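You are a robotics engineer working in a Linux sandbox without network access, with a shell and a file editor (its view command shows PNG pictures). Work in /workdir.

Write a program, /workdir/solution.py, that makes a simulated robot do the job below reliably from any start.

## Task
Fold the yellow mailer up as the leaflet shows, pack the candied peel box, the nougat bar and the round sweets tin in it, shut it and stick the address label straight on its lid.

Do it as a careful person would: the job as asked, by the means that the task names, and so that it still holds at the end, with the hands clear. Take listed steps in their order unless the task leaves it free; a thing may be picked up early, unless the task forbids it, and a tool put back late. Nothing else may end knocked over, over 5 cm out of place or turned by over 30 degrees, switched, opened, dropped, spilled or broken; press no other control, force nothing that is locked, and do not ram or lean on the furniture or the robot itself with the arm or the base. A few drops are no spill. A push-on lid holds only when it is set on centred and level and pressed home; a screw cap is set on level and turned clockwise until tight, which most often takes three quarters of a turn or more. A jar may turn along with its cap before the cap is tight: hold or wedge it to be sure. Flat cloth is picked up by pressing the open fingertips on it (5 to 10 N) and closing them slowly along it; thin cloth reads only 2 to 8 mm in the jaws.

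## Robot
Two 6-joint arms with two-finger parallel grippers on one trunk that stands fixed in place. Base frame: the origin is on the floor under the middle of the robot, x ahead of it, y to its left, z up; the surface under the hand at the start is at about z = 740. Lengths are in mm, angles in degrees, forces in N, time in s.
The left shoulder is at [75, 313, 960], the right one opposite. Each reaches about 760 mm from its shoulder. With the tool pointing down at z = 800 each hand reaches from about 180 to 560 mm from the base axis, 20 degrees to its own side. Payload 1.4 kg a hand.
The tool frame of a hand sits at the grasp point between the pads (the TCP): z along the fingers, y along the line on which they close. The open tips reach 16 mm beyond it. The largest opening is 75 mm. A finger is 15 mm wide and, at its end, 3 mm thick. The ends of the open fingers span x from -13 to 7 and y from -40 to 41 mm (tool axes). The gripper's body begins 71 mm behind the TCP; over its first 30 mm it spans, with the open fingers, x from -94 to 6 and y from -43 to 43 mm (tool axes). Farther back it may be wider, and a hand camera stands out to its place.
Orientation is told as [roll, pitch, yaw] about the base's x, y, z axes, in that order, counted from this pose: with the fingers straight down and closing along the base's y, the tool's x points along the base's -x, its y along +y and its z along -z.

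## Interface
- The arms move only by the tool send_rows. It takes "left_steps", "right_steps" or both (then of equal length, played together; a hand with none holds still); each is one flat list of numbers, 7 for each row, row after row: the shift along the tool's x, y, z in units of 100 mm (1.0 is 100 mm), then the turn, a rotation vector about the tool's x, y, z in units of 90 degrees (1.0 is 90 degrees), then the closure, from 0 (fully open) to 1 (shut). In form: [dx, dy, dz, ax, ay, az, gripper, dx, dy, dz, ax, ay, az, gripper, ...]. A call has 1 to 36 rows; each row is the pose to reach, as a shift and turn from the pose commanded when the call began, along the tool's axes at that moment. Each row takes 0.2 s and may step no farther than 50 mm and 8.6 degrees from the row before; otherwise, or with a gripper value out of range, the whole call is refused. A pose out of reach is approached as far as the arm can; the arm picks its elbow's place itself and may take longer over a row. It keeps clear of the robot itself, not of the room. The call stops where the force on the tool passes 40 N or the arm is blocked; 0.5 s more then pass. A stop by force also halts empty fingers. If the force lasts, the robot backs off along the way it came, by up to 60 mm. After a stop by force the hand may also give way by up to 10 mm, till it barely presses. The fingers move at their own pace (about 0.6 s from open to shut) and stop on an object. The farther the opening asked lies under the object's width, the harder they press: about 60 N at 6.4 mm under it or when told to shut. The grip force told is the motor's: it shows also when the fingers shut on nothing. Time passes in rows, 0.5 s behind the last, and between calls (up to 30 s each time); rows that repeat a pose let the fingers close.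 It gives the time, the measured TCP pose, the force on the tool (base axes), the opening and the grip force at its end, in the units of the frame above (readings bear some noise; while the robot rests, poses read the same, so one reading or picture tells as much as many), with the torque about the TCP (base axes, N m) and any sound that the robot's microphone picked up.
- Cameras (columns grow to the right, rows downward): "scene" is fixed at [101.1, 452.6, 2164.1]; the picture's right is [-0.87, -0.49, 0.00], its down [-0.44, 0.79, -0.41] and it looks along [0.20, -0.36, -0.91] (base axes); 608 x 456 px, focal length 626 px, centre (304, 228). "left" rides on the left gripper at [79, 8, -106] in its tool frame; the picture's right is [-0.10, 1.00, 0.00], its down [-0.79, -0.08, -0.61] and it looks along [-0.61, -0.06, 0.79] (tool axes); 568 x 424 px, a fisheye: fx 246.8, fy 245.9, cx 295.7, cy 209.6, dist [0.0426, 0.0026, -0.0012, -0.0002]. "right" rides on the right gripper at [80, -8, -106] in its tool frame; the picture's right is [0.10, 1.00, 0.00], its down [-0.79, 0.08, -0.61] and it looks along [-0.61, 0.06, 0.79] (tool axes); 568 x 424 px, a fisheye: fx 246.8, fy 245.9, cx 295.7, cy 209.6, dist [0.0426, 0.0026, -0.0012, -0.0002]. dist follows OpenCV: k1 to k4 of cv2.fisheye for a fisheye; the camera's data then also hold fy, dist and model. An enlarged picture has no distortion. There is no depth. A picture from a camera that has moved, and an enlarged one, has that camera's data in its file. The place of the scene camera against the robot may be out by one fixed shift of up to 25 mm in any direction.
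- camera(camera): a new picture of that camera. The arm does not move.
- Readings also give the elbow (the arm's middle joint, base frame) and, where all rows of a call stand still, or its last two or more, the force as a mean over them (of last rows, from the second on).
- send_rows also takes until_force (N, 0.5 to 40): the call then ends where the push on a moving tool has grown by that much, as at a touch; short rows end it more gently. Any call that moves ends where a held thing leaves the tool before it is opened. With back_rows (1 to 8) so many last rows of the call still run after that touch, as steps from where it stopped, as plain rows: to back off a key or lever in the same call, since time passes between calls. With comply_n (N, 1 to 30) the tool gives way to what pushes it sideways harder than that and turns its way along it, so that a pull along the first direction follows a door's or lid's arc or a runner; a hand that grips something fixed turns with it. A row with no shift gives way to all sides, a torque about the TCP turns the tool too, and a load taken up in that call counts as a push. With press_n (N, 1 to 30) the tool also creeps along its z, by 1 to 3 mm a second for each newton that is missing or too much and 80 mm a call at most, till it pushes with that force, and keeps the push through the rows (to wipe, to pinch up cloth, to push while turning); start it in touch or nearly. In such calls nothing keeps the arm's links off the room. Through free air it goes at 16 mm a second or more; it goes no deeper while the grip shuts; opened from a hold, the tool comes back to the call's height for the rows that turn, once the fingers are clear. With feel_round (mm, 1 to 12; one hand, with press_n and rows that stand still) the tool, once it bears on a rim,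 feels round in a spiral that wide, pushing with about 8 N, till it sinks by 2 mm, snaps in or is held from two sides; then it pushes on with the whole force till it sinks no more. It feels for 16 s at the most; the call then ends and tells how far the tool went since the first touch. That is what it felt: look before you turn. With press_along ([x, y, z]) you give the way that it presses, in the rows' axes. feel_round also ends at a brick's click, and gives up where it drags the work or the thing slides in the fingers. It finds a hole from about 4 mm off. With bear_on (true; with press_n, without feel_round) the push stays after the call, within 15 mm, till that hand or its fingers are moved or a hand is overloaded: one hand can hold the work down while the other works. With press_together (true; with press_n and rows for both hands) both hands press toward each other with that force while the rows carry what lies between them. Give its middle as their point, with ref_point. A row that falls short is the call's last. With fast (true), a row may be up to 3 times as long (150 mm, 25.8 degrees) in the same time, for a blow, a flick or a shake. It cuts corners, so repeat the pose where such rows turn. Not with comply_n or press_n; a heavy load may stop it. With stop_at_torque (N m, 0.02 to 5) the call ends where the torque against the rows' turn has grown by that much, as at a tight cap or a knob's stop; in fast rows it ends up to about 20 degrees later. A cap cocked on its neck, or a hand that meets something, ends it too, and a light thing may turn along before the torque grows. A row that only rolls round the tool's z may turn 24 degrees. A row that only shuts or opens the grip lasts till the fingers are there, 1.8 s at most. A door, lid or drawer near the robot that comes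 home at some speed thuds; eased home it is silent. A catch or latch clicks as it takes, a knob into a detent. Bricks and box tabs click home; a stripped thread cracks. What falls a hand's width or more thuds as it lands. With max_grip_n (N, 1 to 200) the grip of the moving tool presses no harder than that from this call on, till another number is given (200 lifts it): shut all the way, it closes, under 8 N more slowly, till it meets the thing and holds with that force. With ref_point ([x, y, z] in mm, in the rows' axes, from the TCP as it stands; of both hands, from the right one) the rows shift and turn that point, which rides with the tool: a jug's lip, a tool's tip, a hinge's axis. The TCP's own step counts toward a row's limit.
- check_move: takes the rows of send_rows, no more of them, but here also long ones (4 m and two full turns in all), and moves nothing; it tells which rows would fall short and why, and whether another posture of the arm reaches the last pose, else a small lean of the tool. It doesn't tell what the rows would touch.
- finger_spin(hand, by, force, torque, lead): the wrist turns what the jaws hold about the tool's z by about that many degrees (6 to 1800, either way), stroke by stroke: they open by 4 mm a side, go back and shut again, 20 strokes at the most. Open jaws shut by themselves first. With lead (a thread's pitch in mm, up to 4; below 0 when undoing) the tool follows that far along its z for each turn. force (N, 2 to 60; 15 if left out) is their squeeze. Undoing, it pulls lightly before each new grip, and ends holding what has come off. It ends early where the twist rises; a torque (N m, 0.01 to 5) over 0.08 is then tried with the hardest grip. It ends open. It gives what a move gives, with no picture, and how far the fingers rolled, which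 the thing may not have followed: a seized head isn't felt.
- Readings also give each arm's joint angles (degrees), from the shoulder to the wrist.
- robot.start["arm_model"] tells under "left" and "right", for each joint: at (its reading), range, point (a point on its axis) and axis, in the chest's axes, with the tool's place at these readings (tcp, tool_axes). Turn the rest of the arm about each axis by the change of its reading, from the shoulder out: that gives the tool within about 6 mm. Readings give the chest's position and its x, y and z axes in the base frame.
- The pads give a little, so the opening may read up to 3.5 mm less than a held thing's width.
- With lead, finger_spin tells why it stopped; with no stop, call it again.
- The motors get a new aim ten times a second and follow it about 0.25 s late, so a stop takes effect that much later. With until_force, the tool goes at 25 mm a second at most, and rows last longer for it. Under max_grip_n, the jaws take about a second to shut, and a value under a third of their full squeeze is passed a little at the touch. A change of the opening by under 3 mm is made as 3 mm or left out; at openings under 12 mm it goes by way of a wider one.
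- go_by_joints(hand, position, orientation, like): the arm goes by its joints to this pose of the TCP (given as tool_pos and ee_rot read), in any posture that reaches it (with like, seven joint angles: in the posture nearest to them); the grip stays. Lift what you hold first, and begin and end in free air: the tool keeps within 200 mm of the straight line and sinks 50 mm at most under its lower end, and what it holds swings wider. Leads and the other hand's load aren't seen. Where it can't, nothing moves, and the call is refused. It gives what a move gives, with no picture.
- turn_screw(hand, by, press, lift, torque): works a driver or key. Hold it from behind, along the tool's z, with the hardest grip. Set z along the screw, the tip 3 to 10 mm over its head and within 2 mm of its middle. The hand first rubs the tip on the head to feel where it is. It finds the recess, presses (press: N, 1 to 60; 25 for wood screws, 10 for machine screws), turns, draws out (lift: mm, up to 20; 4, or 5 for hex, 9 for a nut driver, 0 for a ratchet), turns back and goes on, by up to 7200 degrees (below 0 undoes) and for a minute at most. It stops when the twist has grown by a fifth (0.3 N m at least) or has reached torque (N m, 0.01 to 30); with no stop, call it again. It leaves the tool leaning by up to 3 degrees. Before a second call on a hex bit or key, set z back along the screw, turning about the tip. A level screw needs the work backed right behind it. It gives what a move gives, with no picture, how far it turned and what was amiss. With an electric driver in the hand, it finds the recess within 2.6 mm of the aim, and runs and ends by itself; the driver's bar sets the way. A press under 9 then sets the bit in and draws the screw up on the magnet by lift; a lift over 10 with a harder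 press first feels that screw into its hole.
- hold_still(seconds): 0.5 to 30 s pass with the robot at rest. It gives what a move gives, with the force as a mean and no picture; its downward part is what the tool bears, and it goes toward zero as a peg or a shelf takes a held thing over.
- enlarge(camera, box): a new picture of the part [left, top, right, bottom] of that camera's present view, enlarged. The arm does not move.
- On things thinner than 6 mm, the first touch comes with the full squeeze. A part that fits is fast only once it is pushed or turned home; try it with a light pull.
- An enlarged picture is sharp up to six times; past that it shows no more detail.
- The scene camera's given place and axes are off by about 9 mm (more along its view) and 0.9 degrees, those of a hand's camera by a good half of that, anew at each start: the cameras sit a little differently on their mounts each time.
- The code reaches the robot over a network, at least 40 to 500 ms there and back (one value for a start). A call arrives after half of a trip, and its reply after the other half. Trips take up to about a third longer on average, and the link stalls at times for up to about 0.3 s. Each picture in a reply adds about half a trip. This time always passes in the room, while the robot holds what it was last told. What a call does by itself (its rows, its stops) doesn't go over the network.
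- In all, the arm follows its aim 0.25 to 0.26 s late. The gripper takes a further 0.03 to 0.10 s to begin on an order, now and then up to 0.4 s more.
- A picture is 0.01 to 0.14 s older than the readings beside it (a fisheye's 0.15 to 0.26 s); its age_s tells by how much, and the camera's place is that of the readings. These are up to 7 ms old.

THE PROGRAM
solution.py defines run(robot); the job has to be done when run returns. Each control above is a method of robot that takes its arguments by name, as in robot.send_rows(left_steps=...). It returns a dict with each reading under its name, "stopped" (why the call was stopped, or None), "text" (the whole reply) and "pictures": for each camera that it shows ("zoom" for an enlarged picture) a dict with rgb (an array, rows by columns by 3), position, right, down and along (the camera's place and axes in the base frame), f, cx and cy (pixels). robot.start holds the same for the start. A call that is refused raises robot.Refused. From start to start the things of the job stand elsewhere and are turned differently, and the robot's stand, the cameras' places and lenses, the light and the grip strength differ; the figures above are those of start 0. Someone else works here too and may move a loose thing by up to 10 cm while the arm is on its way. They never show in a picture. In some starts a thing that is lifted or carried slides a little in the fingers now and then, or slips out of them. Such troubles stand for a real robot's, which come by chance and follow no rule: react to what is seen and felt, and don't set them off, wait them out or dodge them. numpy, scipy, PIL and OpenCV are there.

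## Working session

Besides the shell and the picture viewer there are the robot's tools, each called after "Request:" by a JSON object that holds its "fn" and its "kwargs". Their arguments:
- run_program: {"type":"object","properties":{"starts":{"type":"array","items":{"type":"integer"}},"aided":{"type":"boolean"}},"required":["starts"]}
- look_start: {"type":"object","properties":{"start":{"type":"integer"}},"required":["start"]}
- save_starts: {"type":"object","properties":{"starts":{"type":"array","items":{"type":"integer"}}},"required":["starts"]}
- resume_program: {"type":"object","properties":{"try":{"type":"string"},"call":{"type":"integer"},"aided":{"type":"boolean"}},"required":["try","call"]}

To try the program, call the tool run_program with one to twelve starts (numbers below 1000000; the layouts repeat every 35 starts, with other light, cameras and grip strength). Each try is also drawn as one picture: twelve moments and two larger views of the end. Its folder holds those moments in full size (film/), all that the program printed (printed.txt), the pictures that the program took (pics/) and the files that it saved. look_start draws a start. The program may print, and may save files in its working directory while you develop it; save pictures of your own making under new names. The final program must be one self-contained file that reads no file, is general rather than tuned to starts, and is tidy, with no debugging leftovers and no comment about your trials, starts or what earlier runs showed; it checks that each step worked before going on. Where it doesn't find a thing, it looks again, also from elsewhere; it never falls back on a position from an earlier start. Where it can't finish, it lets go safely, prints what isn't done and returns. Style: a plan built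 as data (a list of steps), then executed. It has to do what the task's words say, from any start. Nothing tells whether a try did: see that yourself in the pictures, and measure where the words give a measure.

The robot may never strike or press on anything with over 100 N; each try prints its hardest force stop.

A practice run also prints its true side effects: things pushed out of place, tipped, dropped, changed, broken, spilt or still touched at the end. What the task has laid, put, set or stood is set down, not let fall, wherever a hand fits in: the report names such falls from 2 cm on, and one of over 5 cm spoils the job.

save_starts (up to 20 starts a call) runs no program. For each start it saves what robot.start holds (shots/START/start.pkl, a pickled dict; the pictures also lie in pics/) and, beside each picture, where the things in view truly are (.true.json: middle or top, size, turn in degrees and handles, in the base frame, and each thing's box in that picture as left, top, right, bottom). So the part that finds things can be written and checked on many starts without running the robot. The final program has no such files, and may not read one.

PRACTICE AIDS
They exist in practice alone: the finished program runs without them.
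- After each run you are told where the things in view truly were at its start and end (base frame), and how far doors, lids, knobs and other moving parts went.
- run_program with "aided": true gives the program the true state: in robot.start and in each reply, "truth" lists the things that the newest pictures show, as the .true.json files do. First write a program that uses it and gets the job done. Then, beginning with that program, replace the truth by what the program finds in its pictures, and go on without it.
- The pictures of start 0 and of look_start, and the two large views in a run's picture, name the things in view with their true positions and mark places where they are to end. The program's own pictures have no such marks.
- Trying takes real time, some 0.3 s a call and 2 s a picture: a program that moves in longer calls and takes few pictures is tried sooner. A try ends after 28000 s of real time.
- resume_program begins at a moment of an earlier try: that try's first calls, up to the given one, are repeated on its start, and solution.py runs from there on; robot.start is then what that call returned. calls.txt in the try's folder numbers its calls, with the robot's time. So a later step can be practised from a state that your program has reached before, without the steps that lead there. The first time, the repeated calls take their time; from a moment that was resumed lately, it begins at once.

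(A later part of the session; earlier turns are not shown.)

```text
truly, at the end (base frame, mm): yellow mailer middle [396.0, 10.0, 741.0], turned -91.0 degrees; nougat bar middle [388.0, 21.0, 768.0], turned 89.0 degrees; address label middle [397.0, -8.0, 814.0], turned -91.0 degrees; label feeder middle [459.0, -362.0, 777.0], turned -83.0 degrees; order board middle [457.0, 368.0, 744.0], turned 104.0 degrees; yellow mailer left wall top middle [398.0, 96.0, 815.0], turned to 86.7 degrees (shut 90.0, open 0.0); yellow mailer left outer wall middle [398.0, 99.0, 778.0], turned to 89.6 degrees (shut 90.0, open 0.0)
truly, parts that move: yellow mailer left inner wall turns from 90 (shut) to 0 (open) degrees: 0 at the start, 0 to 125.9 on the way, 92.7 at the end; yellow mailer left wall top turns from 90 (shut) to 0 (open) degrees: 0 at the start, -0.8 to 88.7 on the way, 86.7 at the end; yellow mailer left outer wall turns from 90 (shut) to 0 (open) degrees: -0 at the start, -0 to 91.1 on the way, 89.6 at the end; yellow mailer left back ear turns from 90 (shut) to 0 (open) degrees: 0 at the start, -1 to 152 on the way, 89.5 at the end; yellow mailer left front ear turns from 90 (shut) to 0 (open) degrees: -0 at the start, -6.4 to 165.4 on the way, 89.5 at the end; yellow mailer left lid wing turns from 90 (shut) to 0 (open) degrees: 0 at the start, 0 to 150 on the way, 89.2 at the end; yellow mailer back wall turns from 90 (shut) to 0 (open) degrees: -0 at the start, -0 to 140.2 on the way, 91 at the end; yellow mailer front wall turns from 90 (shut) to 0 (open) degrees: -0 at the start, -0 to 139.3 on the way, 89.3 at the end
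all done

start 42: the program ran to its end; ended at 1292 s after 603 calls; force stops 0; side effects: none; picture: runs/082_start42/film.png
truly, at the start (base frame, mm): yellow mailer middle [415.0, -40.0, 741.0], turned -110.0 degrees; candied peel box middle [424.0, 333.0, 757.0], turned -100.0 degrees; yellow mailer inside top [419.0, -41.0, 743.0], turned -110.0 degrees; nougat bar middle [504.0, 325.0, 757.0], turned -93.0 degrees; round sweets tin middle [344.0, 341.0, 757.0], turned -96.0 degrees; address label middle [445.0, -431.0, 815.0], turned -78.0 degrees; label feeder middle [488.0, -422.0, 777.0], turned -78.0 degrees; yellow mailer left front ear middle [369.0, 93.0, 741.0], turned to -0.0 degrees (shut 90.0, open 0.0); order board middle [424.0, 333.0, 744.0], turned -96.0 degrees; yellow mailer left inner wall middle [485.0, 152.0, 741.0], turned to 0.0 degrees (shut 90.0, open 0.0); yellow mailer left wall top middle [472.0, 115.0, 741.0], turned to 0.0 degrees (shut 90.0, open 0.0); yellow mailer left outer wall middle [458.0, 78.0, 741.0], turned to -0.0 degrees (shut 90.0, open 0.0); yellow mailer front wall middle [331.0, -9.0, 741.0], turned to 0.0 degrees (shut 90.0, open 0.0); yellow mailer right inner wall middle [345.0, -231.0, 741.0], turned to 0.0 degrees (shut 90.0, open 0.0); yellow mailer left back ear middle [536.0, 32.0, 741.0], turned to 0.0 degrees (shut 90.0, open 0.0); yellow mailer right wall top middle [359.0, -195.0, 741.0], turned to 0.0 degrees (shut 90.0, open 0.0)
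truly, at the end (base frame, mm): nougat bar middle [418.0, 5.0, 768.0], turned 113.0 degrees; address label middle [424.0, -16.0, 814.0], turned -68.0 degrees; order board middle [424.0, 333.0, 744.0], turned -95.0 degrees; label feeder middle [488.0, -422.0, 777.0], turned -78.0 degrees; yellow mailer left wall top middle [385.0, 82.0, 815.0], turned to 85.8 degrees (shut 90.0, open 0.0)
truly, parts that move: yellow mailer left front ear turns from 90 (shut) to 0 (open) degrees: -0 at the start, -6 to 168.9 on the way, 89.9 at the end; yellow mailer left inner wall turns from 90 (shut) to 0 (open) degrees: 0 at the start, 0 to 125.3 on the way, 93.7 at the end; yellow mailer left wall top turns from 90 (shut) to 0 (open) degrees: 0 at the start, -0.6 to 87.4 on the way, 85.8 at the end; yellow mailer left outer wall turns from 90 (shut) to 0 (open) degrees: -0 at the start, -0 to 90.9 on the way, 89.7 at the end; yellow mailer front wall turns from 90 (shut) to 0 (open) degrees: 0 at the start, 0 to 139 on the way, 89.3 at the end; yellow mailer right inner wall turns from 90 (shut) to 0 (open) degrees: 0 at the start, 0 to 131.4 on the way, 89.6 at the end; yellow mailer left back ear turns from 90 (shut) to 0 (open) degrees: 0 at the start, -6.7 to 149.3 on the way, 89.5 at the end; yellow mailer right wall top turns from 90 (shut) to 0 (open) degrees: 0 at the start, -0.4 to 90.2 on the way, 89.8 at the end
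all done

start 45: the program ran to its end; ended at 1308 s after 571 calls; force stops 0; side effects: none; picture: runs/082_start45/film.png
truly, at the start (base frame, mm): yellow mailer middle [404.0, -48.0, 741.0], turned -58.0 degrees; candied peel box middle [423.0, 312.0, 757.0], turned -164.0 degrees; yellow mailer inside top [408.0, -46.0, 743.0], turned -58.0 degrees; nougat bar middle [449.0, 236.0, 757.0], turned -157.0 degrees; round sweets tin middle [396.0, 387.0, 757.0], turned -160.0 degrees; address label middle [345.0, -496.0, 815.0], turned -62.0 degrees; yellow mailer front wall middle [328.0, -96.0, 741.0], turned to 0.0 degrees (shut 90.0, open 0.0); yellow mailer left front ear middle [271.0, -4.0, 741.0], turned to -0.0 degrees (shut 90.0, open 0.0); yellow mailer right front ear middle [387.0, -188.0, 741.0], turned to -0.0 degrees (shut 90.0, open 0.0); yellow mailer left outer wall middle [338.0, 57.0, 741.0], turned to -0.0 degrees (shut 90.0, open 0.0); yellow mailer right outer wall middle [471.0, -154.0, 741.0], turned to -0.0 degrees (shut 90.0, open 0.0); yellow mailer left wall top middle [316.0, 91.0, 741.0], turned to 0.0 degrees (shut 90.0, open 0.0); yellow mailer back wall middle [481.0, 0.0, 741.0], turned to -0.0 degrees (shut 90.0, open 0.0); yellow mailer right wall top middle [492.0, -188.0, 741.0], turned to 0.0 degrees (shut 90.0, open 0.0); yellow mailer left back ear middle [422.0, 91.0, 741.0], turned to 0.0 degrees (shut 90.0, open 0.0); yellow mailer left inner wall middle [295.0, 124.0, 741.0], turned to 0.0 degrees (shut 90.0, open 0.0)
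truly, at the end (base frame, mm): yellow mailer middle [408.0, 20.0, 741.0], turned -66.0 degrees; nougat bar middle [400.0, 21.0, 768.0], turned 115.0 degrees; address label middle [419.0, 0.0, 814.0], turned -66.0 degrees; label feeder middle [383.0, -475.0, 777.0], turned -62.0 degrees; order board middle [423.0, 312.0, 744.0], turned -160.0 degrees; yellow mailer left wall top middle [373.0, 97.0, 815.0], turned to 90.2 degrees (shut 90.0, open 0.0); yellow mailer left outer wall middle [372.0, 100.0, 778.0], turned to 89.6 degrees (shut 90.0, open 0.0); yellow mailer left inner wall middle [375.0, 94.0, 779.0], turned to 89.3 degrees (shut 90.0, open 0.0); yellow mailer left lid wing middle [378.0, 91.0, 785.0], turned to 90.0 degrees (shut 90.0, open 0.0)
truly, parts that move: yellow mailer front wall turns from 90 (shut) to 0 (open) degrees: 0 at the start, 0 to 139.2 on the way, 89.3 at the end; yellow mailer left front ear turns from 90 (shut) to 0 (open) degrees: -0 at the start, -6.2 to 159.7 on the way, 89.6 at the end; yellow mailer right front ear turns from 90 (shut) to 0 (open) degrees: -0 at the start, -6.2 to 163.2 on the way, 89.9 at the end; yellow mailer left outer wall turns from 90 (shut) to 0 (open) degrees: -0 at the start, -1 to 91.5 on the way, 89.6 at the end; yellow mailer right outer wall turns from 90 (shut) to 0 (open) degrees: -0 at the start, -0.1 to 90.4 on the way, 89.6 at the end; yellow mailer left wall top turns from 90 (shut) to 0 (open) degrees: 0 at the start, -5.4 to 92 on the way, 90.2 at the end; yellow mailer back wall turns from 90 (shut) to 0 (open) degrees: -0 at the start, -0.1 to 139.7 on the way, 91 at the end; yellow mailer right wall top turns from 90 (shut) to 0 (open) degrees: 0 at the start, -0.6 to 89.5 on the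 way, 88.2 at the end
all done

start 46: the program ran to its end; ended at 1105 s after 543 calls; force stops 0; side effects: none; picture: runs/082_start46/film.png
truly, at the start (base frame, mm): yellow mailer middle [340.0, 60.0, 741.0], turned -68.0 degrees; candied peel box middle [425.0, 488.0, 757.0], turned 107.0 degrees; yellow mailer inside top [344.0, 61.0, 743.0], turned -68.0 degrees; nougat bar middle [351.0, 459.0, 757.0], turned 114.0 degrees; round sweets tin middle [500.0, 516.0, 757.0], turned 111.0 degrees; address label middle [335.0, -307.0, 815.0], turned -115.0 degrees; yellow mailer front wall middle [256.0, 26.0, 741.0], turned to 0.0 degrees (shut 90.0, open 0.0); yellow mailer right front ear middle [298.0, -74.0, 741.0], turned to -0.0 degrees (shut 90.0, open 0.0); yellow mailer left front ear middle [217.0, 128.0, 741.0], turned to -0.0 degrees (shut 90.0, open 0.0); yellow mailer right outer wall middle [386.0, -56.0, 741.0], turned to -0.0 degrees (shut 90.0, open 0.0); yellow mailer right wall top middle [401.0, -93.0, 741.0], turned to 0.0 degrees (shut 90.0, open 0.0); yellow mailer left outer wall middle [294.0, 176.0, 741.0], turned to -0.0 degrees (shut 90.0, open 0.0); yellow mailer back wall middle [424.0, 93.0, 741.0], turned to -0.0 degrees (shut 90.0, open 0.0); yellow mailer right back ear middle [463.0, -9.0, 741.0], turned to 0.0 degrees (shut 90.0, open 0.0); yellow mailer right inner wall middle [416.0, -130.0, 741.0], turned to 0.0 degrees (shut 90.0, open 0.0); yellow mailer left wall top middle [279.0, 213.0, 741.0], turned to 0.0 degrees (shut 90.0, open 0.0)
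truly, at the end (base frame, mm): yellow mailer middle [396.0, 2.0, 741.0], turned -92.0 degrees; nougat bar middle [388.0, 3.0, 768.0], turned -92.0 degrees; address label middle [399.0, -20.0, 814.0], turned -93.0 degrees; label feeder middle [374.0, -325.0, 777.0], turned -115.0 degrees; order board middle [425.0, 488.0, 744.0], turned 111.0 degrees; yellow mailer left wall top middle [400.0, 87.0, 815.0], turned to 86.2 degrees (shut 90.0, open 0.0); yellow mailer left outer wall middle [400.0, 90.0, 778.0], turned to 89.6 degrees (shut 90.0, open 0.0)
truly, parts that move: yellow mailer front wall turns from 90 (shut) to 0 (open) degrees: 0 at the start, 0 to 139.7 on the way, 89.3 at the end; yellow mailer right front ear turns from 90 (shut) to 0 (open) degrees: -0 at the start, -6.7 to 162.9 on the way, 89.7 at the end; yellow mailer left front ear turns from 90 (shut) to 0 (open) degrees: -0 at the start, -6.7 to 172 on the way, 89.5 at the end; yellow mailer right outer wall turns from 90 (shut) to 0 (open) degrees: -0 at the start, -0 to 90.4 on the way, 89.6 at the end; yellow mailer right wall top turns from 90 (shut) to 0 (open) degrees: 0 at the start, -0.3 to 90.6 on the way, 89.6 at the end; yellow mailer left outer wall turns from 90 (shut) to 0 (open) degrees: -0 at the start, -0.1 to 91.1 on the way, 89.6 at the end; yellow mailer back wall turns from 90 (shut) to 0 (open) degrees: -0 at the start, -0 to 140.1 on the way, 91 at the end; yellow mailer right back ear turns from 90 (shut) to 0 (open) degrees: 0 at the start, -7.8 to 159.2 on the way, 89.5 at the end
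all done

start 47: the program ran to its end; ended at 956 s after 481 calls; force stops 0; side effects: none; picture: runs/082_start47/film.png
truly, at the start (base frame, mm): yellow mailer middle [369.0, -47.0, 741.0], turned -120.0 degrees; candied peel box middle [438.0, 334.0, 757.0], turned 175.0 degrees; yellow mailer inside top [372.0, -49.0, 743.0], turned -120.0 degrees; nougat bar middle [436.0, 254.0, 757.0], turned -178.0 degrees; round sweets tin middle [440.0, 414.0, 757.0], turned 179.0 degrees; address label middle [326.0, -414.0, 815.0], turned -68.0 degrees; yellow mailer right front ear middle [237.0, -97.0, 741.0], turned to -0.0 degrees (shut 90.0, open 0.0); yellow mailer right outer wall middle [307.0, -155.0, 741.0], turned to -0.0 degrees (shut 90.0, open 0.0); yellow mailer front wall middle [291.0, -2.0, 741.0], turned to 0.0 degrees (shut 90.0, open 0.0); yellow mailer right wall top middle [287.0, -190.0, 741.0], turned to 0.0 degrees (shut 90.0, open 0.0); order board middle [438.0, 334.0, 744.0], turned 179.0 degrees; yellow mailer left front ear middle [346.0, 92.0, 741.0], turned to -0.0 degrees (shut 90.0, open 0.0); yellow mailer right inner wall middle [267.0, -224.0, 741.0], turned to 0.0 degrees (shut 90.0, open 0.0); yellow mailer right back ear middle [392.0, -186.0, 741.0], turned to 0.0 degrees (shut 90.0, open 0.0); yellow mailer left inner wall middle [470.0, 130.0, 741.0], turned to 0.0 degrees (shut 90.0, open 0.0); yellow mailer left wall top middle [451.0, 96.0, 741.0], turned to 0.0 degrees (shut 90.0, open 0.0)
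truly, at the end (base frame, mm): yellow mailer middle [396.0, 17.0, 741.0], turned -90.0 degrees; candied peel box middle [398.0, 41.0, 751.0], turned 179.0 degrees; yellow mailer inside top [400.0, 17.0, 743.0], turned -90.0 degrees; nougat bar middle [437.0, 254.0, 757.0], turned -178.0 degrees; round sweets tin middle [390.0, -19.0, 751.0], turned 179.0 degrees; address label middle [326.0, -414.0, 815.0], turned -68.0 degrees; label feeder middle [366.0, -398.0, 777.0], turned -68.0 degrees; order board middle [439.0, 334.0, 744.0], turned 179.0 degrees; yellow mailer left lid wing middle [452.0, 121.0, 866.0], turned to 1.1 degrees (shut 90.0, open 0.0); yellow mailer left wall top middle [396.0, 102.0, 815.0], turned to 89.5 degrees (shut 90.0, open 0.0); yellow mailer left front ear middle [366.0, 102.0, 777.0], turned to 89.5 degrees (shut 90.0, open 0.0)
truly, parts that move: yellow mailer right front ear turns from 90 (shut) to 0 (open) degrees: -0 at the start, -3.9 to 162.5 on the way, 89.5 at the end; yellow mailer right outer wall turns from 90 (shut) to 0 (open) degrees: -0 at the start, -0 to 90.4 on the way, 89.6 at the end; yellow mailer front wall turns from 90 (shut) to 0 (open) degrees: 0 at the start, 0 to 137.7 on the way, 89.2 at the end; yellow mailer right wall top turns from 90 (shut) to 0 (open) degrees: 0 at the start, -0.6 to 90.3 on the way, 90 at the end; yellow mailer left front ear turns from 90 (shut) to 0 (open) degrees: -0 at the start, -3.9 to 158.5 on the way, 89.5 at the end; yellow mailer right inner wall turns from 90 (shut) to 0 (open) degrees: 0 at the start, 0 to 131.5 on the way, 89.5 at the end; yellow mailer right back ear turns from 90 (shut) to 0 (open) degrees: 0 at the start, -6.7 to 161.9 on the way, 89.5 at the end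; yellow mailer left inner wall turns from 90 (shut) to 0 (open) degrees: 0 at the start, 0 to 124.8 on the way, 89.9 at the end
stopped 20 Trouble('it did not work in 4 tries')

start 48: the program ran to its end; ended at 1069 s after 539 calls; force stops 0; side effects: none; picture: runs/082_start48/film.png
truly, at the start (base frame, mm): yellow mailer middle [372.0, 76.0, 741.0], turned -75.0 degrees; candied peel box middle [433.0, 459.0, 757.0], turned -62.0 degrees; yellow mailer inside top [376.0, 77.0, 743.0], turned -75.0 degrees; nougat bar middle [501.0, 502.0, 757.0], turned -55.0 degrees; round sweets tin middle [365.0, 417.0, 757.0], turned -58.0 degrees; address label middle [346.0, -302.0, 815.0], turned -90.0 degrees; yellow mailer front wall middle [286.0, 52.0, 741.0], turned to 0.0 degrees (shut 90.0, open 0.0); yellow mailer right front ear middle [316.0, -53.0, 741.0], turned to -0.0 degrees (shut 90.0, open 0.0); yellow mailer left front ear middle [258.0, 157.0, 741.0], turned to -0.0 degrees (shut 90.0, open 0.0); yellow mailer right outer wall middle [406.0, -45.0, 741.0], turned to -0.0 degrees (shut 90.0, open 0.0); yellow mailer right wall top middle [416.0, -83.0, 741.0], turned to 0.0 degrees (shut 90.0, open 0.0); yellow mailer left outer wall middle [339.0, 196.0, 741.0], turned to -0.0 degrees (shut 90.0, open 0.0); yellow mailer back wall middle [460.0, 100.0, 741.0], turned to -0.0 degrees (shut 90.0, open 0.0); yellow mailer right inner wall middle [427.0, -121.0, 741.0], turned to 0.0 degrees (shut 90.0, open 0.0); yellow mailer right back ear middle [487.0, -6.0, 741.0], turned to 0.0 degrees (shut 90.0, open 0.0); yellow mailer left wall top middle [329.0, 235.0, 741.0], turned to 0.0 degrees (shut 90.0, open 0.0)
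truly, at the end (base frame, mm): yellow mailer middle [408.0, 27.0, 741.0], turned -91.0 degrees; nougat bar middle [401.0, 27.0, 768.0], turned -90.0 degrees; address label middle [410.0, 10.0, 814.0], turned -89.0 degrees; label feeder middle [389.0, -302.0, 777.0], turned -90.0 degrees; order board middle [433.0, 460.0, 744.0], turned -58.0 degrees; yellow mailer left wall top middle [409.0, 112.0, 815.0], turned to 89.5 degrees (shut 90.0, open 0.0); yellow mailer left front ear middle [379.0, 112.0, 777.0], turned to 89.5 degrees (shut 90.0, open 0.0); yellow mailer left outer wall middle [409.0, 116.0, 778.0], turned to 89.6 degrees (shut 90.0, open 0.0); yellow mailer left inner wall middle [409.0, 108.0, 779.0], turned to 89.9 degrees (shut 90.0, open 0.0)
truly, parts that move: yellow mailer front wall turns from 90 (shut) to 0 (open) degrees: 0 at the start, 0 to 138.8 on the way, 89.3 at the end; yellow mailer right front ear turns from 90 (shut) to 0 (open) degrees: -0 at the start, -5.6 to 162 on the way, 89.5 at the end; yellow mailer left front ear turns from 90 (shut) to 0 (open) degrees: -0 at the start, -5.6 to 170.5 on the way, 89.5 at the end; yellow mailer right outer wall turns from 90 (shut) to 0 (open) degrees: -0 at the start, -0 to 90.4 on the way, 89.6 at the end; yellow mailer right wall top turns from 90 (shut) to 0 (open) degrees: 0 at the start, -0.4 to 90.3 on the way, 89.1 at the end; yellow mailer left outer wall turns from 90 (shut) to 0 (open) degrees: -0 at the start, -0 to 90.8 on the way, 89.6 at the end; yellow mailer back wall turns from 90 (shut) to 0 (open) degrees: -0 at the start, -0 to 140.1 on the way, 91 at the end; yellow mailer right inner wall turns from 90 (shut) to 0 (open) degrees: 0 at the start, 0 to 132.8 on the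 way, 90.3 at the end
all done

start 50: the program ran to its end; ended at 1282 s after 546 calls; force stops 1, the hardest at 40 N; side effects: none; picture: runs/082_start50/film.png
truly, at the start (base frame, mm): yellow mailer middle [365.0, 0.0, 741.0], turned -78.0 degrees; candied peel box middle [430.0, 344.0, 757.0], turned 8.0 degrees; yellow mailer inside top [369.0, 1.0, 743.0], turned -78.0 degrees; nougat bar middle [413.0, 422.0, 757.0], turned 15.0 degrees; round sweets tin middle [446.0, 266.0, 757.0], turned 12.0 degrees; address label middle [344.0, -397.0, 815.0], turned -119.0 degrees; yellow mailer right front ear middle [300.0, -124.0, 741.0], turned to -0.0 degrees (shut 90.0, open 0.0); yellow mailer front wall middle [277.0, -18.0, 741.0], turned to 0.0 degrees (shut 90.0, open 0.0); yellow mailer right outer wall middle [391.0, -122.0, 741.0], turned to -0.0 degrees (shut 90.0, open 0.0); yellow mailer right wall top middle [399.0, -161.0, 741.0], turned to 0.0 degrees (shut 90.0, open 0.0); yellow mailer right inner wall middle [407.0, -199.0, 741.0], turned to 0.0 degrees (shut 90.0, open 0.0); yellow mailer right back ear middle [475.0, -88.0, 741.0], turned to 0.0 degrees (shut 90.0, open 0.0); yellow mailer back wall middle [454.0, 19.0, 741.0], turned to -0.0 degrees (shut 90.0, open 0.0); yellow mailer left inner wall middle [324.0, 200.0, 741.0], turned to 0.0 degrees (shut 90.0, open 0.0); yellow mailer left front ear middle [256.0, 89.0, 741.0], turned to -0.0 degrees (shut 90.0, open 0.0); yellow mailer left wall top middle [332.0, 162.0, 741.0], turned to 0.0 degrees (shut 90.0, open 0.0)
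truly, at the end (base frame, mm): yellow mailer middle [396.0, 12.0, 741.0], turned -92.0 degrees; nougat bar middle [390.0, 17.0, 768.0], turned -92.0 degrees; address label middle [398.0, -6.0, 814.0], turned -92.0 degrees; label feeder middle [381.0, -418.0, 777.0], turned -119.0 degrees; order board middle [430.0, 344.0, 744.0], turned 12.0 degrees; yellow mailer left wall top middle [399.0, 97.0, 815.0], turned to 87.2 degrees (shut 90.0, open 0.0); yellow mailer left front ear middle [369.0, 98.0, 777.0], turned to 89.5 degrees (shut 90.0, open 0.0); yellow mailer left outer wall middle [399.0, 100.0, 778.0], turned to 89.6 degrees (shut 90.0, open 0.0); yellow mailer left inner wall middle [399.0, 93.0, 779.0], turned to 92.2 degrees (shut 90.0, open 0.0)
truly, parts that move: yellow mailer right front ear turns from 90 (shut) to 0 (open) degrees: -0 at the start, -6.2 to 162.4 on the way, 89.5 at the end; yellow mailer front wall turns from 90 (shut) to 0 (open) degrees: 0 at the start, 0 to 139.2 on the way, 89.3 at the end; yellow mailer right outer wall turns from 90 (shut) to 0 (open) degrees: -0 at the start, -0.1 to 90.4 on the way, 89.6 at the end; yellow mailer right wall top turns from 90 (shut) to 0 (open) degrees: 0 at the start, -0.5 to 89.8 on the way, 89.5 at the end; yellow mailer right inner wall turns from 90 (shut) to 0 (open) degrees: 0 at the start, 0 to 132.8 on the way, 89.9 at the end; yellow mailer right back ear turns from 90 (shut) to 0 (open) degrees: 0 at the start, -6.7 to 154.7 on the way, 89.5 at the end; yellow mailer back wall turns from 90 (shut) to 0 (open) degrees: -0 at the start, -0 to 139.4 on the way, 91 at the end; yellow mailer left inner wall turns from 90 (shut) to 0 (open) degrees: 0 at the start, 0 to 124.5 on the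 way, 92.2 at the end
all done

start 86: the program ran to its end; ended at 1154 s after 577 calls; force stops 0; side effects: none; picture: runs/082_start86/film.png
truly, at the start (base frame, mm): yellow mailer middle [357.0, 28.0, 741.0], turned -124.0 degrees; candied peel box middle [391.0, 392.0, 757.0], turned -80.0 degrees; yellow mailer inside top [361.0, 25.0, 743.0], turned -124.0 degrees; nougat bar middle [469.0, 412.0, 757.0], turned -73.0 degrees; round sweets tin middle [314.0, 373.0, 757.0], turned -76.0 degrees; address label middle [276.0, -376.0, 815.0], turned -100.0 degrees; yellow mailer right front ear middle [223.0, -13.0, 741.0], turned to -0.0 degrees (shut 90.0, open 0.0); yellow mailer right outer wall middle [288.0, -76.0, 741.0], turned to -0.0 degrees (shut 90.0, open 0.0); yellow mailer front wall middle [282.0, 78.0, 741.0], turned to 0.0 degrees (shut 90.0, open 0.0); yellow mailer right wall top middle [265.0, -109.0, 741.0], turned to 0.0 degrees (shut 90.0, open 0.0); yellow mailer right inner wall middle [243.0, -142.0, 741.0], turned to 0.0 degrees (shut 90.0, open 0.0); yellow mailer right back ear middle [370.0, -112.0, 741.0], turned to 0.0 degrees (shut 90.0, open 0.0); yellow mailer back wall middle [433.0, -23.0, 741.0], turned to -0.0 degrees (shut 90.0, open 0.0); yellow mailer left front ear middle [344.0, 168.0, 741.0], turned to -0.0 degrees (shut 90.0, open 0.0); order board middle [391.0, 392.0, 744.0], turned -76.0 degrees; yellow mailer left inner wall middle [471.0, 197.0, 741.0], turned to 0.0 degrees (shut 90.0, open 0.0)
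truly, at the end (base frame, mm): yellow mailer middle [409.0, 21.0, 741.0], turned -77.0 degrees; nougat bar middle [401.0, 21.0, 768.0], turned -77.0 degrees; address label middle [416.0, 3.0, 814.0], turned -77.0 degrees; label feeder middle [318.0, -384.0, 777.0], turned -100.0 degrees; order board middle [391.0, 392.0, 744.0], turned -76.0 degrees; yellow mailer left wall top middle [390.0, 104.0, 815.0], turned to 89.1 degrees (shut 90.0, open 0.0); yellow mailer left front ear middle [360.0, 97.0, 777.0], turned to 89.8 degrees (shut 90.0, open 0.0); yellow mailer left outer wall middle [389.0, 107.0, 778.0], turned to 89.6 degrees (shut 90.0, open 0.0); yellow mailer left inner wall middle [391.0, 101.0, 779.0], turned to 90.4 degrees (shut 90.0, open 0.0)
truly, parts that move: yellow mailer right front ear turns from 90 (shut) to 0 (open) degrees: -0 at the start, -6.2 to 162.8 on the way, 89.7 at the end; yellow mailer right outer wall turns from 90 (shut) to 0 (open) degrees: -0 at the start, -0 to 90.4 on the way, 89.6 at the end; yellow mailer front wall turns from 90 (shut) to 0 (open) degrees: 0 at the start, 0 to 139.2 on the way, 89.3 at the end; yellow mailer right wall top turns from 90 (shut) to 0 (open) degrees: 0 at the start, -0.5 to 90.1 on the way, 89.7 at the end; yellow mailer right inner wall turns from 90 (shut) to 0 (open) degrees: 0 at the start, 0 to 131.7 on the way, 89.8 at the end; yellow mailer right back ear turns from 90 (shut) to 0 (open) degrees: 0 at the start, -5.9 to 162.2 on the way, 89.5 at the end; yellow mailer back wall turns from 90 (shut) to 0 (open) degrees: -0 at the start, -0 to 138.7 on the way, 91 at the end; yellow mailer left front ear turns from 90 (shut) to 0 (open) degrees: -0 at the start, -6.2 to 166 on the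 way, 89.8 at the end
all done

start 74: the program ran to its end; ended at 1291 s after 578 calls; force stops 0; side effects: none; picture: runs/082_start74/film.png
truly, at the start (base frame, mm): yellow mailer middle [312.0, 138.0, 741.0], turned -106.0 degrees; candied peel box middle [298.0, 523.0, 757.0], turned -96.0 degrees; yellow mailer inside top [316.0, 137.0, 743.0], turned -106.0 degrees; nougat bar middle [378.0, 520.0, 757.0], turned -89.0 degrees; round sweets tin middle [219.0, 526.0, 757.0], turned -92.0 degrees; address label middle [332.0, -235.0, 815.0], turned -85.0 degrees; yellow mailer right outer wall middle [278.0, 18.0, 741.0], turned to -0.0 degrees (shut 90.0, open 0.0); yellow mailer right wall top middle [267.0, -20.0, 741.0], turned to 0.0 degrees (shut 90.0, open 0.0); yellow mailer right inner wall middle [256.0, -58.0, 741.0], turned to 0.0 degrees (shut 90.0, open 0.0); yellow mailer right front ear middle [197.0, 58.0, 741.0], turned to -0.0 degrees (shut 90.0, open 0.0); yellow mailer left front ear middle [257.0, 268.0, 741.0], turned to -0.0 degrees (shut 90.0, open 0.0); yellow mailer right back ear middle [368.0, 9.0, 741.0], turned to 0.0 degrees (shut 90.0, open 0.0); yellow mailer left inner wall middle [369.0, 335.0, 741.0], turned to 0.0 degrees (shut 90.0, open 0.0); yellow mailer left wall top middle [358.0, 297.0, 741.0], turned to 0.0 degrees (shut 90.0, open 0.0); yellow mailer left outer wall middle [347.0, 259.0, 741.0], turned to -0.0 degrees (shut 90.0, open 0.0); yellow mailer front wall middle [226.0, 163.0, 741.0], turned to 0.0 degrees (shut 90.0, open 0.0)
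truly, at the end (base frame, mm): yellow mailer middle [407.0, 16.0, 741.0], turned -91.0 degrees; nougat bar middle [398.0, 24.0, 768.0], turned 89.0 degrees; address label middle [407.0, 2.0, 814.0], turned -92.0 degrees; order board middle [299.0, 523.0, 744.0], turned -92.0 degrees; label feeder middle [375.0, -231.0, 777.0], turned -85.0 degrees; yellow mailer left wall top middle [409.0, 101.0, 815.0], turned to 90.0 degrees (shut 90.0, open 0.0); yellow mailer left front ear middle [378.0, 102.0, 777.0], turned to 89.5 degrees (shut 90.0, open 0.0); lemon-print tea towel middle [630.0, 428.0, 763.0], its own corners [[583.0, 539.0, 741.0], [635.0, 480.0, 741.0], [747.0, 386.0, 741.0], [560.0, 473.0, 741.0]], 19% lying open; yellow mailer left outer wall middle [409.0, 105.0, 778.0], turned to 89.6 degrees (shut 90.0, open 0.0)
truly, parts that move: yellow mailer right outer wall turns from 90 (shut) to 0 (open) degrees: -0 at the start, -0 to 90.4 on the way, 89.6 at the end; yellow mailer right wall top turns from 90 (shut) to 0 (open) degrees: 0 at the start, -0.1 to 90 on the way, 89.8 at the end; yellow mailer right inner wall turns from 90 (shut) to 0 (open) degrees: 0 at the start, 0 to 134.8 on the way, 89.7 at the end; yellow mailer right front ear turns from 90 (shut) to 0 (open) degrees: -0 at the start, -0.7 to 164 on the way, 89.7 at the end; yellow mailer left front ear turns from 90 (shut) to 0 (open) degrees: -0 at the start, -0.8 to 161 on the way, 89.5 at the end; yellow mailer right back ear turns from 90 (shut) to 0 (open) degrees: 0 at the start, -8 to 162.7 on the way, 89.5 at the end; yellow mailer left inner wall turns from 90 (shut) to 0 (open) degrees: 0 at the start, 0 to 123.5 on the way, 89.4 at the end; yellow mailer left wall top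 turns from 90 (shut) to 0 (open) degrees: 0 at the start, -0.4 to 92.1 on the way, 90 at the end
all done
```

```bash
cd /workdir && ls runs | tail -15 && grep -n "FAILED\|force" runs/082_start*/log.txt | grep -i "failed" | head -40
```

```text
081_start43
081_start51
081_start54
082_start38
082_start39
082_start41
082_start42
082_start45
082_start46
082_start47
082_start48
082_start50
082_start51
082_start74
082_start86
runs/082_start41/log.txt:175:FAILED pack
runs/082_start45/log.txt:154:FAILED pack
runs/082_start47/log.txt:202:FAILED pack
runs/082_start47/log.txt:207:FAILED pack
runs/082_start47/log.txt:212:FAILED pack
runs/082_start47/log.txt:217:FAILED pack
runs/082_start47/log.txt:218:FAILED 20 Traceback (most recent call last):
```

```bash
cd /workdir && grep -n "^== " runs/082_start47/log.txt | tail -8; n=$(grep -n "^== 20" runs/082_start47/log.txt | head -1 | cut -d: -f1); sed -n "$n,\$p" runs/082_start47/log.txt | cut -c1-220 | head -90
```

```text
139:== 13 roll and lock the left side wall call 295 t=648.6 B=88 F=88 box=406,15,-90,t0 lI=90 lO=90 lT=90 lbe=90 lfe=90
147:== 14 fold the right front ear in call 308 t=670.6 B=88 F=88 box=406,15,-90,t0 lI=90 lO=90 lT=90 lbe=90 lfe=90 rfe=92
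155:== 15 fold the right back ear in call 321 t=694.6 B=88 F=88 box=406,15,-90,t0 lI=90 lO=90 lT=91 lbe=90 lfe=90 rfe=92
171:== 16 roll and lock the right side wall call 352 t=758.9 box=396,18,-90,t0 lT=90 lfe=90
173:== 17 set the lid upright call 353 t=758.9 box=396,18,-90,t0 lT=90 lfe=90
185:== 18 pack the round sweets tin call 384 t=806.9 box=396,17,-90,t0 lO=90 lT=90 lfe=90
197:== 19 pack the candied peel box call 415 t=854.4 box=396,17,-90,t0 lO=90 lT=90 lfe=90
226:== stopped call 473 t=944.8 B=89 box=396,17,-90,t0 lI=90 lO=90 lT=90 lbe=90 lfe=90sed: -e expression #1, char 1: unknown command: ','
```

```bash
cd /workdir && cat dev/goods.py
```

```text
from lid import *
from things import *

LIKE, SURE = 0.58, 0.83        # the likeness from which on a thing counts as seen, and as needing no further look


def around(middle, half, z):
    return [(middle[0] + a * half, middle[1] + b * half, z) for a in (-1, 1) for b in (-1, 1)]


def look_closely(rig, thing, pose):
    return fit_thing(rig.zoom(around(pose[:2, 3], max(np.abs(thing.patches[0][1]).max(), 75) + 15, pose[2, 3])), thing, pose)


def find(rig, thing, side):
    """The pose of a thing's top on this side of the table. Where it isn't seen well, the arm there moves out of the way, and at last looks itself."""
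    hand, middle, sights = HAND[side], (430, -350 * side), {}
    for camera, *how in [('scene', 35), ('scene', -65), (hand, -30, 70, 15), (hand, 10, 70, 15), (hand, 35)]:
        rig.move(250, 3, **{hand: rig.route(hand, swung(hand, *how))})
        view = rig.zoom(around(middle, 260, TABLE), 0) if camera == 'scene' else rig.look(hand)
        pose, likeness = fit_thing(view, thing, spot(view, thing, middle, 350))
        if camera == 'scene' and hiding(hand, swung(hand, *how), view.pose[:3, 3], pose[:3, 3], 35):
            continue
        if camera == 'scene' and likeness > LIKE - 0.15:
            pose, likeness = look_closely(rig, thing, pose)
        note_thing(rig, f'find {camera}', thing, pose, likeness)
        sights[likeness] = pose
        if likeness > SURE:
            break
    if max(sights) < LIKE:
        raise Trouble(f'the {thing.name} is not to be seen')
    return sights[max(sights)]


# How a thing is packed: its width in the jaws, the turns at which they fit on it, how far from its middle they take it, and where
# its foot goes in the mailer.
Good = namedtuple('Good', 'thing width turns ahead place')
SWEETS_TIN = Good(TIN, 53, range(0, 360, 15), 0, flat_pose(35, -5, -90, CARD + 3) @ rigid(rot([1, 0, 0], 8)))
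PEEL_BOX = Good(PEEL, 50, (0, 180), 12, flat_pose(-28, 10, -90, CARD) @ rigid(rot([1, 0, 0], -2)))
NOUGAT_BAR = Good(NOUGAT, 34, (0, 180), 0, flat_pose(3, -6, 180, CARD + 17) @ rigid(rot([1, 0, 0], -5)))


def holding_pose(good, z=0.):
    """The hand on a thing that is `z` above where it stands; it leans so that its fingers go into the mailer."""
    return hand_pose([good.ahead, 0, 6.5 + z], [1, 0, 0], 28)


def carrying_poses(good):
    """Where the hand passes on its way into the open mailer: clear of the lid's wing, over the side wall, and over the thing's place."""
    T = good.place @ holding_pose(good)
    tip = apply(T, TIP)
    return [moved(T, *(at - tip)) for at in ((-215, -20, 115), (tip[0], -17, 112), (tip[0], -8, 96))]


def in_mailer(rig, pose):
    return bool(np.all(np.abs(apply(inv(rig.mailer.pose), pose[:3, 3])[:2]) < [66, 42]))


def holds(rig, good):
    return abs(rig.arm['left'].width - good.width + 1) < 5


def hover_look(rig, thing, pose):
    """Where the left hand's camera sees a thing that is near this pose; None if it isn't there."""
    rig.wait(0.5)
    view, yaw = rig.look('left'), int(untwist(pose)[5])
    pose, likeness = fit_thing(view, thing, spot(view, thing, pose[:2, 3], 90, range(yaw - 12, yaw + 13, 6)), 6)
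    note_thing(rig, 'hover', thing, pose, likeness)
    return pose if likeness > LIKE - 0.08 else None


def pick_up(rig, good, pose):
    """Look at a thing from above, feel for what it stands on, and lift it; tells whether the jaws have it."""
    arm, thing, gap = rig.arm['left'], good.thing, min(good.width + 22, OPEN)
    foot = lambda turn: pose @ flat_pose(0, 0, turn, -thing.depth)

    def spare(turn):
        poses = [foot(turn) @ holding_pose(good, z) for z in (0, 100)]
        free = min(min(arm.margin(T), clearance(T, gap, rig.mailer.pose, (-140, -56, 0), (140, 60, 245))) for T in poses)
        return min(free, 22) - 4 * foot(turn)[0, 0]
    turn = max(good.turns, key=spare)
    rig.box, arm.point = foot(turn), TIP
    fly(rig, -1, holding_pose(good, 60), gap, 40, 3)
    pose = hover_look(rig, thing, pose)
    if pose is not None:
        rig.box = foot(turn)
        rig.reach(70, 1.5, left=[rig.box @ holding_pose(good, z) for z in (40, 24)])
        again = hover_look(rig, thing, pose)
        pose = pose if again is None or np.linalg.norm((again - pose)[:2, 3]) < 22 else None
    if pose is not None:
        go(rig, -1, [Way(holding_pose(good, -4), -3 * UP)], 30, 3)
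        height = apply(inv(rig.box), arm.tip)[2] - 3
        note(rig, 'down', ['left'])
        if height < 13:
            rig.box = raised(rig.box, height)
            go(rig, -1, [holding_pose(good)], 30, 2)
            go(rig, -1, [Way(holding_pose(good), gap=0)], 30, 6, max_grip_n=5)
            note(rig, 'shut', ['left'])
            if not holds(rig, good):
                go(rig, -1, [Way(holding_pose(good), gap=OPEN)], 30, 3)
    go(rig, -1, [holding_pose(good, 30), holding_pose(good, 100)], 80)
    return arm.gap == 0 and holds(rig, good)


def put_in(rig, good):
    """Carry a thing over the mailer's wall, set it down inside and let go; tells whether it was felt to get there."""
    arm, arrived = rig.arm['left'], False
    at = lambda z: raised(good.place @ holding_pose(good), z)
    beside, *over = carrying_poses(good)
    rig.box = rig.mailer.pose
    rig.move(160, left=rig.route('left', rig.box @ beside))
    if holds(rig, good):
        see(rig)
        rig.reach(110, 1.5, left=[rig.box @ T for T in over])
        note(rig, 'over', ['left'])
        if holds(rig, good):
            go(rig, -1, [at(14)], 55, 1)
            go(rig, -1, [Way(at(-1), -2 * UP)], 25, 3)
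            note(rig, 'set', ['left'])
            sunk = np.clip((inv(rig.box) @ arm.pose - at(0))[2, 3], -4, 20)
            go(rig, -1, [at(sunk)], 25)
            arrived = holds(rig, good) and sunk < 15
            go(rig, -1, [Way(at(sunk), gap=good.width + 7)], 25, 4)
            note(rig, 'open', ['left'])
            go(rig, -1, [at(30 + sunk)], 35)
        go(rig, -1, [*over[::-1], beside], 110)
    go(rig, -1, [Way(beside, gap=OPEN)])
    return arrived


def pack(rig, good):
    pose = find(rig, good.thing, -1)
    if in_mailer(rig, pose):
        return True
    if not pick_up(rig, good, pose):
        return False
    arrived = put_in(rig, good)
    park(rig, -1)
    see(rig)
    thing = lying_on(good.thing, CARD_COLOUR)
    view = rig.zoom(around(rig.box[:2, 3], 100, TABLE + 20))
    pose, likeness = fit_thing(view, thing, spot(view, thing._replace(top=good.place[2, 3] + thing.depth), rig.box[:2, 3], 100))
    note_thing(rig, 'packed', thing, pose, likeness)
    return in_mailer(rig, pose) if likeness > LIKE - 0.15 else arrived
```

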